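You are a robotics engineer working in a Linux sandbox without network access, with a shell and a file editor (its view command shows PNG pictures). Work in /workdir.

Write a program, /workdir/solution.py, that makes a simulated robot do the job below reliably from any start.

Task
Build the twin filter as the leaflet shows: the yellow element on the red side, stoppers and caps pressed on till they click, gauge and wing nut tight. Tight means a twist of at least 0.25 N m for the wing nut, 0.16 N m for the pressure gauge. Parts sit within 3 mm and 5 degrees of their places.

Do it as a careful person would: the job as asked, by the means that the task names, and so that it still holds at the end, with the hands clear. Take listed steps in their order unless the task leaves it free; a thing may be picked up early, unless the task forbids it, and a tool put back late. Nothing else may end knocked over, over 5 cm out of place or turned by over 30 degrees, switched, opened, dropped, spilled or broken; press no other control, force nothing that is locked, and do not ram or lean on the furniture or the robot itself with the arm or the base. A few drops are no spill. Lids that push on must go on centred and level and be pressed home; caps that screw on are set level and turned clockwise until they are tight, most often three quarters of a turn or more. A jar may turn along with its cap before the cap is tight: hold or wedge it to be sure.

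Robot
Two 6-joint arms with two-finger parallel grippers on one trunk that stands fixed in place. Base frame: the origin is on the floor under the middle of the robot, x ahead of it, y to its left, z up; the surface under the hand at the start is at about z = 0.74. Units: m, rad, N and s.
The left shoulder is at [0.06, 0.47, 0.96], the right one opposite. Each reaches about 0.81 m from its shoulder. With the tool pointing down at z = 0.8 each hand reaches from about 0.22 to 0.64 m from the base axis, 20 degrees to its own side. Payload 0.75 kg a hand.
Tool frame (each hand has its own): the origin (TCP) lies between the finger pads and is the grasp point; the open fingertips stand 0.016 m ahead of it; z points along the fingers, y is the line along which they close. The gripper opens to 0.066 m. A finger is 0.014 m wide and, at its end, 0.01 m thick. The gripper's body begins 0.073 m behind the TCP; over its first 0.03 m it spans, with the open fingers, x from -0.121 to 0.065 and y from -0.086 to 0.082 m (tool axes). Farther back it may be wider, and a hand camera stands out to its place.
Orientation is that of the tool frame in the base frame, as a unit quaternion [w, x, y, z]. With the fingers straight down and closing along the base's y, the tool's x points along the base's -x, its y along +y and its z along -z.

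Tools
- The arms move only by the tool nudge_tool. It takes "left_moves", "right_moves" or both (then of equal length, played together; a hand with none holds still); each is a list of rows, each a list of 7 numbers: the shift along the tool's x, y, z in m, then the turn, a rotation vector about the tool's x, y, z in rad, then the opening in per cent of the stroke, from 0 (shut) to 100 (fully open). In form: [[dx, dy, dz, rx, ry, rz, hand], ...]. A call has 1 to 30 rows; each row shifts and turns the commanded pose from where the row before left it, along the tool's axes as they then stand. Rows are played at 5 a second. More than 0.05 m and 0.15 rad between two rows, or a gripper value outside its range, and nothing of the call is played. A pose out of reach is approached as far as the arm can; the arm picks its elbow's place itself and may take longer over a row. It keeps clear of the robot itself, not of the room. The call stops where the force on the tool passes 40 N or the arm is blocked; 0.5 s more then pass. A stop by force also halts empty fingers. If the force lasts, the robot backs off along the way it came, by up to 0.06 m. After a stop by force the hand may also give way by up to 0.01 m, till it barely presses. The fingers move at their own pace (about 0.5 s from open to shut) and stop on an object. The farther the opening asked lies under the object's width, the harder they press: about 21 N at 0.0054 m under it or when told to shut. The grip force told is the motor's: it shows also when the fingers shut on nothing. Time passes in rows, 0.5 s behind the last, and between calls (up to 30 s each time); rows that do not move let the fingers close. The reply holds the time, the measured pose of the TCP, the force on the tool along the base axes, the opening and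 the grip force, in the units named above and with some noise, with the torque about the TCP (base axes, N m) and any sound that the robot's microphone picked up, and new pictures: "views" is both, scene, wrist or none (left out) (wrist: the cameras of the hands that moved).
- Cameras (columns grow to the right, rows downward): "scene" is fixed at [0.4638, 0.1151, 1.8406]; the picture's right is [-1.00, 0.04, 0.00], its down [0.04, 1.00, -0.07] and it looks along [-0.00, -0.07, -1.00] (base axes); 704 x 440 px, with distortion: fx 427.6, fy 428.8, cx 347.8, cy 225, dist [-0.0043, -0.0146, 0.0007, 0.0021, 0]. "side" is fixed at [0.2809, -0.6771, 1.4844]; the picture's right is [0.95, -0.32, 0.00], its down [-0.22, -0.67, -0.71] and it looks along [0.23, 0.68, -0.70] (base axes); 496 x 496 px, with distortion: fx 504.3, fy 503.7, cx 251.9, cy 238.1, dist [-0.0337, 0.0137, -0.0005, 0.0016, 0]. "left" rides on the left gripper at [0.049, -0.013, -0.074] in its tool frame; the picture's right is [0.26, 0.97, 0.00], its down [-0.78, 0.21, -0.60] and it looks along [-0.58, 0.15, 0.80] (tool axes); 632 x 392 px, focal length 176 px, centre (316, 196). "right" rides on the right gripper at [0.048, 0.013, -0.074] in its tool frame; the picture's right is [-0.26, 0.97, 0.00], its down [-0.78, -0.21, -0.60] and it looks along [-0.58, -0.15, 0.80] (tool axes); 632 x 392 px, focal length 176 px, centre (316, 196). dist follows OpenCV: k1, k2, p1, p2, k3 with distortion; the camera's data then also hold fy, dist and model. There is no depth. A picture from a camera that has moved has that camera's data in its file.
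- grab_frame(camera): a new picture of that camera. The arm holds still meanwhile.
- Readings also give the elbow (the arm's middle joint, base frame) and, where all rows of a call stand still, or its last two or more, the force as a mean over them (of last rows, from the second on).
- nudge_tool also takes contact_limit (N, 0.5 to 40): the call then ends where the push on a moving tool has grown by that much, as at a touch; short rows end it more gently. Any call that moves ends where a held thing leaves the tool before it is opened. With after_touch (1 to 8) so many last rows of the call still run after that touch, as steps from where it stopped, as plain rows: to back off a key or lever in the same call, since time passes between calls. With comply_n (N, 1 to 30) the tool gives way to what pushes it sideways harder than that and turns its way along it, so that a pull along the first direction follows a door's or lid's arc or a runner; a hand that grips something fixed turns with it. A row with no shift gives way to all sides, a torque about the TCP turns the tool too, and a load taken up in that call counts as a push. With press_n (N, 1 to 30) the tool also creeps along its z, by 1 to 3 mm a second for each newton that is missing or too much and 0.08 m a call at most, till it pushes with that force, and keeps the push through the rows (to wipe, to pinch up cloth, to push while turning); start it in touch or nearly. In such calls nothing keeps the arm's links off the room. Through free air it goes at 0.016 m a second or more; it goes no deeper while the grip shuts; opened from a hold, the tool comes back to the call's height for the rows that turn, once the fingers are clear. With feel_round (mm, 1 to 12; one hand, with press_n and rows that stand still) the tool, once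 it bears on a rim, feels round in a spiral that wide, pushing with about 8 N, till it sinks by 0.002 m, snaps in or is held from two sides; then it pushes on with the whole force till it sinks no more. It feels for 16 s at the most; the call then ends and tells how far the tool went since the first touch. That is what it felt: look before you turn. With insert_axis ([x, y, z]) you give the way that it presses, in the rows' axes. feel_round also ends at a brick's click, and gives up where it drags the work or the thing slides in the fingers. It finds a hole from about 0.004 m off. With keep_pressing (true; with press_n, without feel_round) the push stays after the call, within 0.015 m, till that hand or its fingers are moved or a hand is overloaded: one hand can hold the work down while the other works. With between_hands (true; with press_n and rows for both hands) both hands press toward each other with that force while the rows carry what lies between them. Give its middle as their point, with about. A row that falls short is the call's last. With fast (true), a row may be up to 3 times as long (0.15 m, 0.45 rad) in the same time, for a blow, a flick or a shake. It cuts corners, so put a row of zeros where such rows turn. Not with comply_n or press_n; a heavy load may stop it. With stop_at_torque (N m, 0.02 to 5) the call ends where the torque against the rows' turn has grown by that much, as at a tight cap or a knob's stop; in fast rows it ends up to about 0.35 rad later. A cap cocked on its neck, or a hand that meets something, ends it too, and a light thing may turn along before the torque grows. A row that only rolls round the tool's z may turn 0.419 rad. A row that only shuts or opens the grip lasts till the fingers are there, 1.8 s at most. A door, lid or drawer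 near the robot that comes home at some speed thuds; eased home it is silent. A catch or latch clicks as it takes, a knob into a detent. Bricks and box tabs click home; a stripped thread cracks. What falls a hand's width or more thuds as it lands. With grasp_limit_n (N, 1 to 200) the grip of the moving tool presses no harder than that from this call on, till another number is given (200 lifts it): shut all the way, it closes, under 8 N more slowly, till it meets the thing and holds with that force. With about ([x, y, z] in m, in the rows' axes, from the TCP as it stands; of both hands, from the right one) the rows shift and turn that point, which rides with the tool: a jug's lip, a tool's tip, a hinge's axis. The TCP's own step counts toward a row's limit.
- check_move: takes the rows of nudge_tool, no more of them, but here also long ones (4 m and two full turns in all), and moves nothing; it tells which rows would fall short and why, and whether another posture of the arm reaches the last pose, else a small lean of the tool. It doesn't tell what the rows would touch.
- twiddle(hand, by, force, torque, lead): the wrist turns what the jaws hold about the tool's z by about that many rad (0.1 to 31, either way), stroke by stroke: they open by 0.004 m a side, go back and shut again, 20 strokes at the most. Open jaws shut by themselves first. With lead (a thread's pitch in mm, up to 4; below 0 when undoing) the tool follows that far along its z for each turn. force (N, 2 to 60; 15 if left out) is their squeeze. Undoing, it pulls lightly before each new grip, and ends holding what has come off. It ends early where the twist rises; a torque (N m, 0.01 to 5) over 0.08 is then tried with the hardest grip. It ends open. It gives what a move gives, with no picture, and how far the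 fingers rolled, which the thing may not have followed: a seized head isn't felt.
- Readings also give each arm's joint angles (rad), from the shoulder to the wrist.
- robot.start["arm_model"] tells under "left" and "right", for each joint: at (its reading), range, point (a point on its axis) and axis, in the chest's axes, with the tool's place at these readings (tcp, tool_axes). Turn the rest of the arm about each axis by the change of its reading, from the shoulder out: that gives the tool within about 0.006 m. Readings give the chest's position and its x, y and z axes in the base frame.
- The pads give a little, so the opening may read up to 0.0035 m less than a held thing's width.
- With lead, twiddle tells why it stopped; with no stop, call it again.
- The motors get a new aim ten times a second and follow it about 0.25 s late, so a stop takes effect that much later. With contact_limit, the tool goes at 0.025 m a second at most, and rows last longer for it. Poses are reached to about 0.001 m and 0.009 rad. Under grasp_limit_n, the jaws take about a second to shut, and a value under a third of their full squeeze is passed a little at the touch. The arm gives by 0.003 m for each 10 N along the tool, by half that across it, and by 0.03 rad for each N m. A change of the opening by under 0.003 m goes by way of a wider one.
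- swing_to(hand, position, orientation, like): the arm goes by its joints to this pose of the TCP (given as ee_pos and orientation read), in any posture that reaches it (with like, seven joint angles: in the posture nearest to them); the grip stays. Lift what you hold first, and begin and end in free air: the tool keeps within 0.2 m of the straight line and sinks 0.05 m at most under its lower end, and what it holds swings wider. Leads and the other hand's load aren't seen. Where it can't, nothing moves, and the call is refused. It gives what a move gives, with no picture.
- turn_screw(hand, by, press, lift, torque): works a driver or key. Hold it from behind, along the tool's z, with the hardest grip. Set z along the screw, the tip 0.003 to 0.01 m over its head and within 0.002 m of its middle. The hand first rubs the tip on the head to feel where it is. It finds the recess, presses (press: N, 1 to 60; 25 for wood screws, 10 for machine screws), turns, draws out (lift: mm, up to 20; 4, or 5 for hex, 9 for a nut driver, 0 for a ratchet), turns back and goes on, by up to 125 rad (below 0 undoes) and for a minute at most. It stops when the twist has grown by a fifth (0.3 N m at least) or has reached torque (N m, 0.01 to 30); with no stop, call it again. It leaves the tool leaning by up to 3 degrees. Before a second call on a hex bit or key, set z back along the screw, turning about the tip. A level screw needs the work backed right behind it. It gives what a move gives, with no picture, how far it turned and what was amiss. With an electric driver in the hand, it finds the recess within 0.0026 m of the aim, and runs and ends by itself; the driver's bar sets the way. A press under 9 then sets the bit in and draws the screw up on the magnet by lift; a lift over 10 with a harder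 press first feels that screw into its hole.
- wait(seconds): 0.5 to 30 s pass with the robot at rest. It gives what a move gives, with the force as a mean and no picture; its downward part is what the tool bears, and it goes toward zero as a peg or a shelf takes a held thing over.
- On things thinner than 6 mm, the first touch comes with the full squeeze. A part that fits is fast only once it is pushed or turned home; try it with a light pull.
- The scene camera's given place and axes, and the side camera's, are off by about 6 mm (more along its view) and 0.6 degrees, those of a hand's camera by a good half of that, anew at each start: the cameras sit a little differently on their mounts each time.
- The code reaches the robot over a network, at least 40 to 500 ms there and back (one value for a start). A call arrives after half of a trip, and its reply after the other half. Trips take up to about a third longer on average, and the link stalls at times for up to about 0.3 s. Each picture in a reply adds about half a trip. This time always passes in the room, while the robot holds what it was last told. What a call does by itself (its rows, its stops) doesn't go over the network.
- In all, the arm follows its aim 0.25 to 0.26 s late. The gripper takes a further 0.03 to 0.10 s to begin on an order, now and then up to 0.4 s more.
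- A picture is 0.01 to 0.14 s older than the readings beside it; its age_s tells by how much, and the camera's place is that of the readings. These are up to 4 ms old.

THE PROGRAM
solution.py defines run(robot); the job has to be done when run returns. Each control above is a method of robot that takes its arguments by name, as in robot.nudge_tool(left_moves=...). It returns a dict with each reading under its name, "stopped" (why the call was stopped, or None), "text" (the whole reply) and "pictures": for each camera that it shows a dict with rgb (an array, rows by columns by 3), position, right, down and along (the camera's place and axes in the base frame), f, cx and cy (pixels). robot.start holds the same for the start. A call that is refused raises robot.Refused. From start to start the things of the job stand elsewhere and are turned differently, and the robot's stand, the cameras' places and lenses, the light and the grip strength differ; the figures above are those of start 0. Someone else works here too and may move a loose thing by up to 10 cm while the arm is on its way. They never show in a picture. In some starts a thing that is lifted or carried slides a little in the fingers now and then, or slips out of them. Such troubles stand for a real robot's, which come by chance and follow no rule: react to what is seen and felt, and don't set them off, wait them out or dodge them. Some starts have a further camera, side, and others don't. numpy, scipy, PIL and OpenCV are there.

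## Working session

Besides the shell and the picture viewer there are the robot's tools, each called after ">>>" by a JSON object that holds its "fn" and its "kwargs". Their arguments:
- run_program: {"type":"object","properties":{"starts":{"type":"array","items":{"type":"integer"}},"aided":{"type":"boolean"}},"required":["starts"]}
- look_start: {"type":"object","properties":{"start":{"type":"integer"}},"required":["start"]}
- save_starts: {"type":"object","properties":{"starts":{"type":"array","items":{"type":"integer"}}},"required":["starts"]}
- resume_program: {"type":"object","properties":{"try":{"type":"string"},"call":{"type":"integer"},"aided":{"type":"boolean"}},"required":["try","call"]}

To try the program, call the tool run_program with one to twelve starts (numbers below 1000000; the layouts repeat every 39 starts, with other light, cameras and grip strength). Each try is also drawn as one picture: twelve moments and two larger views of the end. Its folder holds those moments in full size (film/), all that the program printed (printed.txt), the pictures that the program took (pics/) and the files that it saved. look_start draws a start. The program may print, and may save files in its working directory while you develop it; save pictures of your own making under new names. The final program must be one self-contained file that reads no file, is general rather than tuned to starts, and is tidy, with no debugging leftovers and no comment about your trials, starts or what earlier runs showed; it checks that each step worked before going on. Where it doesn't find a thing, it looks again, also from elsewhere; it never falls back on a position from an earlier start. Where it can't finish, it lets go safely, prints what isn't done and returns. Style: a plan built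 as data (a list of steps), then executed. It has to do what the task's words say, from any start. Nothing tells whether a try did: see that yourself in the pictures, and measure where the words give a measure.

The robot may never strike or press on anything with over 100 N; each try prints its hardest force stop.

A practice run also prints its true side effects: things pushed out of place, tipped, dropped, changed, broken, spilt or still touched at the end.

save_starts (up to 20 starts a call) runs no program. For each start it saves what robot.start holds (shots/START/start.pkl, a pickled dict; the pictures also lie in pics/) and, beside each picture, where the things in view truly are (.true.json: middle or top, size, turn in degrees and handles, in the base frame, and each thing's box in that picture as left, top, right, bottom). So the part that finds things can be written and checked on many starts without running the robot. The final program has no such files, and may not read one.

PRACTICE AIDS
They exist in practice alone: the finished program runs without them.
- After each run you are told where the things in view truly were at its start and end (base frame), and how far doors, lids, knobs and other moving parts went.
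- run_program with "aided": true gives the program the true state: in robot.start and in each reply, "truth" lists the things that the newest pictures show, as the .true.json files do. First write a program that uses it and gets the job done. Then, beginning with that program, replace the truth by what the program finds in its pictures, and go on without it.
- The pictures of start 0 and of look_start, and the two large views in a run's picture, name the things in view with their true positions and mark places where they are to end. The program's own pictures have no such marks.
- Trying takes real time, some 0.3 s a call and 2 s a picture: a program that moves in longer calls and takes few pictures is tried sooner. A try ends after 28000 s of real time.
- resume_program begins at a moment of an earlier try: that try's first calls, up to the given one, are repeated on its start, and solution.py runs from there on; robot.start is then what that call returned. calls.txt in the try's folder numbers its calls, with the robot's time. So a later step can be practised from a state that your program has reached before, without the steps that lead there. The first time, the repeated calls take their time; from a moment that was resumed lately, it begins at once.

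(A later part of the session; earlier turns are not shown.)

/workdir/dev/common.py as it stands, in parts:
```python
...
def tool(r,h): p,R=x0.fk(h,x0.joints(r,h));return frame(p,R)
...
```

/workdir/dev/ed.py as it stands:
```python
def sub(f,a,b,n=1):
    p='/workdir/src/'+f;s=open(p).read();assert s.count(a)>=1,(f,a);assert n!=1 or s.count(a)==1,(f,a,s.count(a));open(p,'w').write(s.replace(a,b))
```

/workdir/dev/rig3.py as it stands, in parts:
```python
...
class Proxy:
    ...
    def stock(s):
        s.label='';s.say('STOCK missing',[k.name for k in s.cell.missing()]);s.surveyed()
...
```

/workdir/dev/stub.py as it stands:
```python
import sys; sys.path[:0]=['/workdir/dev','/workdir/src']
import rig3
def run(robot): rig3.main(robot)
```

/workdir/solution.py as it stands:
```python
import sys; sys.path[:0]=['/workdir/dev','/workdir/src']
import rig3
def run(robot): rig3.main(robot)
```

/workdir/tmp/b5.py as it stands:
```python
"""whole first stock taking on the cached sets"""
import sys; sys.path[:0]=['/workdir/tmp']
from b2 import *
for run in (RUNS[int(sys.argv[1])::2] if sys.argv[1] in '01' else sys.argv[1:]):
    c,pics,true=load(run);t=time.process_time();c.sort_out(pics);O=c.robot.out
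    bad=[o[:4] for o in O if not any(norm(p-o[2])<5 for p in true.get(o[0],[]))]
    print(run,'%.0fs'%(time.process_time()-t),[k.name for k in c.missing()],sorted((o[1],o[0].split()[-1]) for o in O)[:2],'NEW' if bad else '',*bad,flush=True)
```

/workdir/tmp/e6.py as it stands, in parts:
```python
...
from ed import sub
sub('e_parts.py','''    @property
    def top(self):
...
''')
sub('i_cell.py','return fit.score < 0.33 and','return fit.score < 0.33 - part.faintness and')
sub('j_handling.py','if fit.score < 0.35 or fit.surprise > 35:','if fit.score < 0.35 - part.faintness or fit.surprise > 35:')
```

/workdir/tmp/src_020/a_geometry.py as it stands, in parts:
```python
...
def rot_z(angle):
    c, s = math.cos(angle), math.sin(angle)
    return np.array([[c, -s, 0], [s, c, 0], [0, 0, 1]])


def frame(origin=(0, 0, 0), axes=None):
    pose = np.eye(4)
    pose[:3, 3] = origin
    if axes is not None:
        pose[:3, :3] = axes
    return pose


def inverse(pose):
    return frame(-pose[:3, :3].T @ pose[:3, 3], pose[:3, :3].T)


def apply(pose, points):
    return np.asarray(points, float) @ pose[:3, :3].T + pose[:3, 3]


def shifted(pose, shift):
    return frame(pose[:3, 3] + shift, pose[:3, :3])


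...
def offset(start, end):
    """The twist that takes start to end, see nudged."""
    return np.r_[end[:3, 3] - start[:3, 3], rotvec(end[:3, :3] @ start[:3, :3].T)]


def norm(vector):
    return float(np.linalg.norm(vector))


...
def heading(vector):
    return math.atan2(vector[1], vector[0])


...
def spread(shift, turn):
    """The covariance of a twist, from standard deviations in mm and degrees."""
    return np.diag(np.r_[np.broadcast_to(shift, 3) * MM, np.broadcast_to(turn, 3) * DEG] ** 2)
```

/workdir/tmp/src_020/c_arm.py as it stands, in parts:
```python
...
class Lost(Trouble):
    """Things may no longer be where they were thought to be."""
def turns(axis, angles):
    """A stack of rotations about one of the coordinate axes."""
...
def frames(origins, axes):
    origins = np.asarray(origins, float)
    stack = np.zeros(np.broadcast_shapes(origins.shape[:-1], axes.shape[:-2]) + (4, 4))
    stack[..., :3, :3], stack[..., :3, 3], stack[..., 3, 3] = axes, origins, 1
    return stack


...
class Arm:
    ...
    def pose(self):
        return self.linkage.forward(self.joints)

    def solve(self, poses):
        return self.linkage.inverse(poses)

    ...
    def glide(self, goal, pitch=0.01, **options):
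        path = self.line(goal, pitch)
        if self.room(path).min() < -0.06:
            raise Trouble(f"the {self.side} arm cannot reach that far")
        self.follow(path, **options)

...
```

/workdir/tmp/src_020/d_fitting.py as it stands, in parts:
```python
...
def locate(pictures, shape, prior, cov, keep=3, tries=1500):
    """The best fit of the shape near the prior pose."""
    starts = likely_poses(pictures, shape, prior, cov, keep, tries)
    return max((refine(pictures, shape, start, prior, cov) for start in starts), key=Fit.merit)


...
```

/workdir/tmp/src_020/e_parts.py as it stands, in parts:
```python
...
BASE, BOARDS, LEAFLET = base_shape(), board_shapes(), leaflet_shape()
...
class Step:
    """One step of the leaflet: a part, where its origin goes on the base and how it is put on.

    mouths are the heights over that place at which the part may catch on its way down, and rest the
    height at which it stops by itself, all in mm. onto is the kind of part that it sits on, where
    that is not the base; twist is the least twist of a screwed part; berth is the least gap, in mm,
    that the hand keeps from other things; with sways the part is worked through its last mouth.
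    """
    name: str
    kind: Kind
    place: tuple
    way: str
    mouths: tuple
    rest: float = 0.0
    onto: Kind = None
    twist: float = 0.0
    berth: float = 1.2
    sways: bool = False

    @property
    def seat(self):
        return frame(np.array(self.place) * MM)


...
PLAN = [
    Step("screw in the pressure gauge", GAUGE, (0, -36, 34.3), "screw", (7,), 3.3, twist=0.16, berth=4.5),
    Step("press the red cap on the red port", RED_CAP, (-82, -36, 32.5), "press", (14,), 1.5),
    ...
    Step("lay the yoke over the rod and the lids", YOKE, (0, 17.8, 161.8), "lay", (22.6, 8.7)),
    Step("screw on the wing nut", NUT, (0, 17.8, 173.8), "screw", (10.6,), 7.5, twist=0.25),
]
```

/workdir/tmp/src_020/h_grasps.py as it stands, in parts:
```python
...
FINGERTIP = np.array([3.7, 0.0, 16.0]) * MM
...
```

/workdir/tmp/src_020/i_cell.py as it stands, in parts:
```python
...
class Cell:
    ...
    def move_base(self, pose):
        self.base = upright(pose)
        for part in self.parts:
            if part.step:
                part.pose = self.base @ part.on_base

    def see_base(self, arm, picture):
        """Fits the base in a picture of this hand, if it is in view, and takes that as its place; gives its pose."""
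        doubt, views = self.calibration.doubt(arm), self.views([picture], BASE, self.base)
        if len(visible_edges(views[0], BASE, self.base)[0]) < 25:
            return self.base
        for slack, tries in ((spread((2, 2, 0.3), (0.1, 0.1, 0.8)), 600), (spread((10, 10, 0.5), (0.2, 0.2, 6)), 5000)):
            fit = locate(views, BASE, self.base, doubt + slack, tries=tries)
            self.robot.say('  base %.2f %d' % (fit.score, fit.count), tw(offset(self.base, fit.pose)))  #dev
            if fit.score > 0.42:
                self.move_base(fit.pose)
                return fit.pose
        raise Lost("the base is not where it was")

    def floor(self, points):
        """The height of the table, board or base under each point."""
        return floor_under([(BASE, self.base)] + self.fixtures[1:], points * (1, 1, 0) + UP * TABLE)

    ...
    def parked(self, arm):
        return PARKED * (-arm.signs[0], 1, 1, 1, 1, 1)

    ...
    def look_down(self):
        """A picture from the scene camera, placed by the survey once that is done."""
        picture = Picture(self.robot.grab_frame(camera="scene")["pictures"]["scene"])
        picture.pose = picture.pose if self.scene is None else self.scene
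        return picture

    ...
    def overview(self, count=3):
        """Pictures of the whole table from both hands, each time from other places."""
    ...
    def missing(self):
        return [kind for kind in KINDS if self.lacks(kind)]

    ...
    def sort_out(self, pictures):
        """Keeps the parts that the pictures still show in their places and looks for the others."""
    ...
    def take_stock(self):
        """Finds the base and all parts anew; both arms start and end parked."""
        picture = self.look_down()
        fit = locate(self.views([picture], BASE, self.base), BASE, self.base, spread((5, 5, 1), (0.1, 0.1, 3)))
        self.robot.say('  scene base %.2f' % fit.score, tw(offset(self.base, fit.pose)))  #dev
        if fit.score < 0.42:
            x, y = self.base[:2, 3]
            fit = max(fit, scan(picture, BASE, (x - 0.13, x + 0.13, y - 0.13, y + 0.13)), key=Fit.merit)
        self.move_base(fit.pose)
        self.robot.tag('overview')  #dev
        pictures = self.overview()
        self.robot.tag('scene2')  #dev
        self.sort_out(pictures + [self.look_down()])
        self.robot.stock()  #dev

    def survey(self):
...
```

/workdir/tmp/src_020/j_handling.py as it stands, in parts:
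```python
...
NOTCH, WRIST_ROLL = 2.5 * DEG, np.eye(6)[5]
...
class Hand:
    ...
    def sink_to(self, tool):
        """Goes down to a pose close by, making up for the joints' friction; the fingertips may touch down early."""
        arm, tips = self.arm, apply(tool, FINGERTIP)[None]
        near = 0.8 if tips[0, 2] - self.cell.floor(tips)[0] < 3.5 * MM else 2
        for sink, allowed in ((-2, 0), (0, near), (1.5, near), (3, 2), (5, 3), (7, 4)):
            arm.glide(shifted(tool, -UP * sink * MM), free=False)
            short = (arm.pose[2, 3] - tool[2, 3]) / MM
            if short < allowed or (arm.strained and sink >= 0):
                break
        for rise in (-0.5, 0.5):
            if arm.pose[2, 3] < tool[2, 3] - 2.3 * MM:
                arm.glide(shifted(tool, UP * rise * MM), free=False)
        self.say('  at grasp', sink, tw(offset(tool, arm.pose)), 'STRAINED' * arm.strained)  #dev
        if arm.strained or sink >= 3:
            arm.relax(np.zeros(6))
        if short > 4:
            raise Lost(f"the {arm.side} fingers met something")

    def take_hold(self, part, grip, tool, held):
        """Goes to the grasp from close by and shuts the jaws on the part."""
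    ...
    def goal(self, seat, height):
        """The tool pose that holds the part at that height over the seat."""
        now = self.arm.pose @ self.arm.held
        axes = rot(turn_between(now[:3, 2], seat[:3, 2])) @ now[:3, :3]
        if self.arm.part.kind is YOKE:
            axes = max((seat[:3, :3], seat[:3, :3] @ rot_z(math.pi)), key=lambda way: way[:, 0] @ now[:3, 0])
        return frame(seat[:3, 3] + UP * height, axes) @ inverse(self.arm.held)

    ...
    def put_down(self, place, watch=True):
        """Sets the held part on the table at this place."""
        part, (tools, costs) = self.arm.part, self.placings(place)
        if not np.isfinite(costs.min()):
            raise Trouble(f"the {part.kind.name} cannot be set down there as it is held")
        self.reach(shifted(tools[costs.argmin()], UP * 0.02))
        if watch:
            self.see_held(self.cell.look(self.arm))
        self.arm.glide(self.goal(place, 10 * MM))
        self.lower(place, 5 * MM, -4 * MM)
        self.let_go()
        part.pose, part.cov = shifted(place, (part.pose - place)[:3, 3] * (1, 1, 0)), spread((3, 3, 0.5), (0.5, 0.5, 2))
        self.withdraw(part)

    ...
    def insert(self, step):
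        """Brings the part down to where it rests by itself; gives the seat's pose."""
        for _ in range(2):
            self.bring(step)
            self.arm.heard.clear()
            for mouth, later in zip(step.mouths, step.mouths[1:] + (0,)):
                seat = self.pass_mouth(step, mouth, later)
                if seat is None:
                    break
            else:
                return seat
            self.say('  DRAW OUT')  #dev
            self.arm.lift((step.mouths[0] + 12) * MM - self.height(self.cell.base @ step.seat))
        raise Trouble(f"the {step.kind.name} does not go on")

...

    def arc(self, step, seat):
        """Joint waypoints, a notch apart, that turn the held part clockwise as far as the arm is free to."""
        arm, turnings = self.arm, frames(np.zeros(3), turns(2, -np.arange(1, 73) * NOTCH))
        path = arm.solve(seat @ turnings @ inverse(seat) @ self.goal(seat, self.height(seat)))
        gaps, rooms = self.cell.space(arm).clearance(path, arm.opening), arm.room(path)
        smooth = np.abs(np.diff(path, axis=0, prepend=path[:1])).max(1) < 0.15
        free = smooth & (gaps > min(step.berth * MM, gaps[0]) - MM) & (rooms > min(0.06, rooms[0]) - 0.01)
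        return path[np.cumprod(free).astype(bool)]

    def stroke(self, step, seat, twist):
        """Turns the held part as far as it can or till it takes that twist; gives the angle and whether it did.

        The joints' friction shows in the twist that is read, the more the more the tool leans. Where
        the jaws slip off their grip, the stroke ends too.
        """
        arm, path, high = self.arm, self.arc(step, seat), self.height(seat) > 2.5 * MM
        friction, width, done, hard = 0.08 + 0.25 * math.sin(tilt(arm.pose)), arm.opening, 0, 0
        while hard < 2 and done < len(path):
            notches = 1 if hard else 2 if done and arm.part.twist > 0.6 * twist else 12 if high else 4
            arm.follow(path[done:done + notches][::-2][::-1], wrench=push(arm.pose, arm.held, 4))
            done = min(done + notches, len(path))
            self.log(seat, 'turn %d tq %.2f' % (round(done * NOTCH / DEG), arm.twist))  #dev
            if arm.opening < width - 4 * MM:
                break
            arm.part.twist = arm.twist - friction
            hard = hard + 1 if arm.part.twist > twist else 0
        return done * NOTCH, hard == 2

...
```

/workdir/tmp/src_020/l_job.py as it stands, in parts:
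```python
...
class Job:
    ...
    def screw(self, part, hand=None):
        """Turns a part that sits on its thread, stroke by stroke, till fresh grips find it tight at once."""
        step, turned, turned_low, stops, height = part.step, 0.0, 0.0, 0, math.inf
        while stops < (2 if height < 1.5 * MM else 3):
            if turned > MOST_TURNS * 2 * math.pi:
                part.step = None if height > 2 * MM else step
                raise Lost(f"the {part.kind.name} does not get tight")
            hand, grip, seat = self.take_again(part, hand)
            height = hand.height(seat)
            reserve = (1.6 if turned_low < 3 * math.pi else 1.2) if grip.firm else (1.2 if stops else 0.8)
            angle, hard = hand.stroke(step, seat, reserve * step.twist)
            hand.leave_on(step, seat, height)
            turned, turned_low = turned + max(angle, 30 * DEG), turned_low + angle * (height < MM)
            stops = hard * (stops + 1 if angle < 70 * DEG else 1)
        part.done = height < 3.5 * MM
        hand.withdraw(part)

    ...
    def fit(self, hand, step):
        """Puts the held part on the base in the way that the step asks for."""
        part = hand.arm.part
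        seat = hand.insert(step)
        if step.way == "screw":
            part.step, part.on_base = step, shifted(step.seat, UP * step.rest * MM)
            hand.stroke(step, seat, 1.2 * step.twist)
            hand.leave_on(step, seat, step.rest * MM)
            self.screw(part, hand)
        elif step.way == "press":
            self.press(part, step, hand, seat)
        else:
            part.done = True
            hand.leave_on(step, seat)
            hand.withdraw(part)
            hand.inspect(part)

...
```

```bash
cd /workdir/dev; python - <<'E'
from ed import sub
sub('j_handling.py','''        """Goes down to a pose close by, making up for the joints' friction; the fingertips may touch down early."""
        arm, tips = self.arm, apply(tool, FINGERTIP)[None]
        near = 0.8 if tips[0, 2] - self.cell.floor(tips)[0] < 3.5 * MM else 2
        for sink, allowed in ((-2, 0), (0, near), (1.5, near), (3, 2), (5, 3), (7, 4)):
            arm.glide(shifted(tool, -UP * sink * MM), free=False)
            short = (arm.pose[2, 3] - tool[2, 3]) / MM
            if short < allowed or (arm.strained and sink >= 0):
                break
        for rise in (-0.5, 0.5):
            if arm.pose[2, 3] < tool[2, 3] - 2.3 * MM:
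                arm.glide(shifted(tool, UP * rise * MM), free=False)
''','''        """Goes down to a pose close by, making up for the joints' friction; the fingertips may touch down early.

        A hand that sinks too far rises again, and one that then overshoots comes down once more.
        """
        arm, tips = self.arm, apply(tool, FINGERTIP)[None]
        near = 0.8 if tips[0, 2] - self.cell.floor(tips)[0] < 3.5 * MM else 2
        for rises in ((-0.5, 0.5), (-1.5, 0), ()):
            for sink, allowed in ((-2, 0), (0, near), (1.5, near), (3, 2), (5, 3), (7, 4)):
                arm.glide(shifted(tool, -UP * sink * MM), free=False)
                short = (arm.pose[2, 3] - tool[2, 3]) / MM
                if short < allowed or (arm.strained and sink >= 0):
                    break
            for rise in rises:
                if arm.pose[2, 3] < tool[2, 3] - 2.3 * MM:
                    arm.glide(shifted(tool, UP * rise * MM), free=False)
            if (arm.pose[2, 3] - tool[2, 3]) / MM <= max(short, 3):
                break
''')
sub('j_handling.py','''        part.pose, part.cov = shifted(place, (part.pose - place)[:3, 3] * (1, 1, 0)), spread((3, 3, 0.5), (0.5, 0.5, 2))
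''','''        spun = place @ frame(axes=rot_z(heading((inverse(place) @ part.pose)[:3, 0])))
        part.pose, part.cov = shifted(spun, (part.pose - place)[:3, 3] * (1, 1, 0)), spread((3, 3, 0.5), (0.5, 0.5, 2))
''')
sub('j_handling.py','''    def arc(self, step, seat):
        """Joint waypoints, a notch apart, that turn the held part clockwise as far as the arm is free to."""
        arm, turnings = self.arm, frames(np.zeros(3), turns(2, -np.arange(1, 73) * NOTCH))
        path = arm.solve(seat @ turnings @ inverse(seat) @ self.goal(seat, self.height(seat)))
''','''    def arc(self, step, seat, home):
        """Joint waypoints, a notch apart, that turn the held part clockwise as far as the arm is free to.

        The base creeps along with the strokes, so they lean a little towards the seat's home.
        """
        arm, angles, astray = self.arm, np.arange(1, 73) * NOTCH, (inverse(seat) @ home)[:3, 3] * (1, 1, 0)
        pull = astray * np.clip(0.35 * (norm(astray) - 4 * MM), 0, step.tow * MM) / (norm(astray) + 1e-9)
        turnings = frames(np.outer((angles / (50 * DEG)).clip(0, 1), pull), turns(2, -angles))
        path = arm.solve(seat @ turnings @ inverse(seat) @ self.goal(seat, self.height(seat)))
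''')
sub('j_handling.py','''    def stroke(self, step, seat, twist):''','''    def stroke(self, step, seat, home, twist):''')
sub('j_handling.py','''self.arm, self.arc(step, seat), self.height''','''self.arm, self.arc(step, seat, home), self.height''')
sub('l_job.py','''hand.stroke(step, seat, reserve * step.twist)''','''hand.stroke(step, seat, home, reserve * step.twist)''')
sub('l_job.py','''hand.stroke(step, seat, 1.2 * step.twist)''','''hand.stroke(step, seat, seat, 1.2 * step.twist)''')
sub('l_job.py','''        step, turned, turned_low, stops, height = part.step, 0.0, 0.0, 0, math.inf
''','''        step, home = part.step, self.cell.base @ part.step.seat
        turned, turned_low, stops, height = 0.0, 0.0, 0, math.inf
''')
sub('e_parts.py','''    that is not the base; twist is the least twist of a screwed part; berth is the least gap, in mm,
    that the hand keeps from other things; with sways the part is worked through its last mouth.
''','''    that is not the base; twist is the least twist of a screwed part, and tow how far, in mm, one
    stroke may draw the base back by it; berth is the least gap, in mm, that the hand keeps from
    other things; with sways the part is worked through its last mouth.
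''')
sub('e_parts.py','''    twist: float = 0.0
    berth: float = 1.2
''','''    twist: float = 0.0
    tow: float = 0.0
    berth: float = 1.2
''')
sub('e_parts.py','''twist=0.16, berth=4.5),''','''twist=0.16, tow=5, berth=4.5),''')
sub('e_parts.py','''7.5, twist=0.25),''','''7.5, twist=0.25, tow=1.5),''')
sub('i_cell.py','''        """Fits the base in a picture of this hand, if it is in view, and takes that as its place; gives its pose."""
''','''        """Fits the base in a picture of this hand, if it is in view, and takes that as its place; gives its pose.

        A faint fit counts if a wide search comes to the same place.
        """
''')
sub('i_cell.py','''        for slack, tries in ((spread((2, 2, 0.3), (0.1, 0.1, 0.8)), 600), (spread((10, 10, 0.5), (0.2, 0.2, 6)), 5000)):
            fit = locate(views, BASE, self.base, doubt + slack, tries=tries)
            self.robot.say('  base %.2f %d' % (fit.score, fit.count), tw(offset(self.base, fit.pose)))  #dev
            if fit.score > 0.42:
                self.move_base(fit.pose)
                return fit.pose
        raise Lost("the base is not where it was")
''','''        fit = locate(views, BASE, self.base, doubt + spread((2, 2, 0.3), (0.1, 0.1, 0.8)), tries=600)
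        self.robot.say('  base %.2f %d' % (fit.score, fit.count), tw(offset(self.base, fit.pose)))  #dev
        if fit.score < 0.42:
            wide = locate(views, BASE, self.base, doubt + spread((10, 10, 0.5), (0.2, 0.2, 6)), tries=5000)
            self.robot.say('  wide base %.2f %d' % (wide.score, wide.count), tw(offset(self.base, wide.pose)))  #dev
            if wide.score > 0.42:
                fit = wide
            elif fit.score < 0.33 or norm(offset(fit.pose, wide.pose)[:3]) > 3 * MM:
                raise Lost("the base is not where it was")
        self.move_base(fit.pose)
        return fit.pose
''')
sub('i_cell.py','''        """Finds the base and all parts anew; both arms start and end parked."""''','''        """Finds the base and all parts anew, looking again from elsewhere if any are missing; both arms end parked."""''')
sub('i_cell.py','''        self.robot.tag('overview')  #dev
        pictures = self.overview()
        self.robot.tag('scene2')  #dev
        self.sort_out(pictures + [self.look_down()])
        self.robot.stock()  #dev
''','''        for _ in range(2):
            self.robot.tag('overview')  #dev
            pictures = self.overview()
            self.robot.tag('scene2')  #dev
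            self.sort_out(pictures + [self.look_down()])
            self.robot.stock()  #dev
            if not self.missing():
                return
''')
E
grep -n -A1 "base 0\.[0-3]\|base 0\.4[01]" ../runs/021_start77/log.txt ../runs/01[689]_*/log.txt | grep -v "scene base" | cut -c1-150 | head -30; grep -n "Step(" ../src/*.py | head -3; sort ../tmp/o0.txt ../tmp/o1.txt | tail -14
```

```text
../runs/021_start77/log.txt:363:[447 962s]   base 0.40 279 [-1.   0.6  0.6 -0.   0.  -0.2]
../runs/021_start77/log.txt:364:[447 962s]   base 0.40 279 [-1.   0.6  0.6 -0.   0.  -0.2]
../runs/021_start77/log.txt-365-[447 962s] TROUBLE the base is not where it was
--
../runs/021_start77/log.txt:869:[957 2006s]   base 0.39 69 [-0.3  0.7  0.4  0.1 -0.  -0.1]
../runs/021_start77/log.txt:870:[957 2006s]   base 0.33 39 [-0.8 -1.3  0.1 -0.1  0.1  6.3]
../runs/021_start77/log.txt-871-[957 2006s] TROUBLE the base is not where it was
--
../runs/016_start76/log.txt:1078:[1265 2549s]   base 0.10 144 [-1.5  0.7  0.1 -0.   0.  -0. ]
../runs/016_start76/log.txt:1079:[1265 2549s]   base 0.25 311 [-34.3 -10.6   0.1   0.   -0.2   3.2]
../runs/016_start76/log.txt-1080-[1265 2549s] TROUBLE the base is not where it was
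../runs/016_start76/log.txt-1082-[1288 2625s] STOCK missing []
../src/e_parts.py:195:    Step("screw in the pressure gauge", GAUGE, (0, -36, 34.3), "screw", (7,), 3.3, twist=0.16, tow=5, berth=4.5),
../src/e_parts.py:196:    Step("press the red cap on the red port", RED_CAP, (-82, -36, 32.5), "press", (14,), 1.5),
../src/e_parts.py:197:    Step("press the blue cap on the blue port", BLUE_CAP, (82, -36, 32.5), "press", (14,), 1.5),
018_start45 52s [] [('0.85', 'tube'), ('0.87', 'tube')] 
018_start49 46s [] [('0.84', 'nut'), ('0.91', 'tube')] 
018_start50 51s [] [('0.83', 'tube'), ('0.84', 'tube')] 
018_start52 45s [] [('0.79', 'tube'), ('0.82', 'tube')] 
018_start53 62s [] [('0.84', 'tube'), ('0.89', 'tube')] 
018_start78 49s [] [('0.81', 'tube'), ('0.82', 'nut')] 
019_start15 46s [] [('0.83', 'tube'), ('0.87', 'tube')] 
019_start17 51s [] [('0.85', 'nut'), ('0.85', 'tube')] 
019_start19 46s [] [('0.71', 'tube'), ('0.76', 'tube')] 
019_start20 55s [] [('0.78', 'nut'), ('0.80', 'tube')] 
019_start21 43s [] [('0.75', 'tube'), ('0.76', 'nut')] 
019_start22 40s [] [('0.87', 'tube'), ('0.90', 'tube')] 
019_start23 46s [] [('0.89', 'nut'), ('0.92', 'tube')] 
019_start25 45s [] [('0.83', 'tube'), ('0.86', 'nut')] 
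```

```bash
cd /workdir/dev; python - <<'E'
from ed import sub
sub('i_cell.py','''        """Fits the base in a picture of this hand, if it is in view, and takes that as its place; gives its pose.

        A faint fit counts if a wide search comes to the same place.
        """
''','''        """Fits the base in a picture of this hand, if it is in view, and takes that as its place; gives its pose.

        A faint fit counts if a wide search finds no clear one.
        """
''')
sub('i_cell.py','''            if wide.score > 0.42:
                fit = wide
            elif fit.score < 0.33 or norm(offset(fit.pose, wide.pose)[:3]) > 3 * MM:
                raise Lost("the base is not where it was")
''','''            fit = max(fit, wide, key=Fit.merit) if wide.score > 0.42 else fit
        if fit.score < 0.35:
            raise Lost("the base is not where it was")
''')
E
sleep 330; sort ../tmp/o0.txt ../tmp/o1.txt | tail -13; pgrep -fc b5.py
```

```text
019_start25 45s [] [('0.83', 'tube'), ('0.86', 'nut')] 
019_start26 41s [] [('0.73', 'nut'), ('0.95', 'tube')] 
019_start28 54s [] [('0.89', 'tube'), ('0.91', 'nut')] 
021_start102 46s [] [('0.73', 'tube'), ('0.75', 'tube')] 
021_start146 49s [] [('0.82', 'tube'), ('0.86', 'tube')] 
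021_start41 49s [] [('0.81', 'nut'), ('0.89', 'tube')] 
021_start57 40s [] [('0.89', 'nut'), ('0.90', 'tube')] 
021_start71 43s [] [('0.81', 'tube'), ('0.82', 'tube')] 
021_start72 43s [] [('0.84', 'nut'), ('0.85', 'tube')] 
021_start73 47s [] [('0.78', 'tube'), ('0.83', 'nut')] 
021_start75 44s [] [('0.82', 'tube'), ('0.83', 'tube')] 
021_start77 37s [] [('0.83', 'tube'), ('0.84', 'nut')] 
021_start87 44s [] [('0.85', 'tube'), ('0.86', 'nut')] 
0
```

```bash
cd /workdir; cp dev/stub.py solution.py; python -c "
import sys; sys.path[:0]=['dev']
import rig3; print('ok')"
```

```text
ok
```

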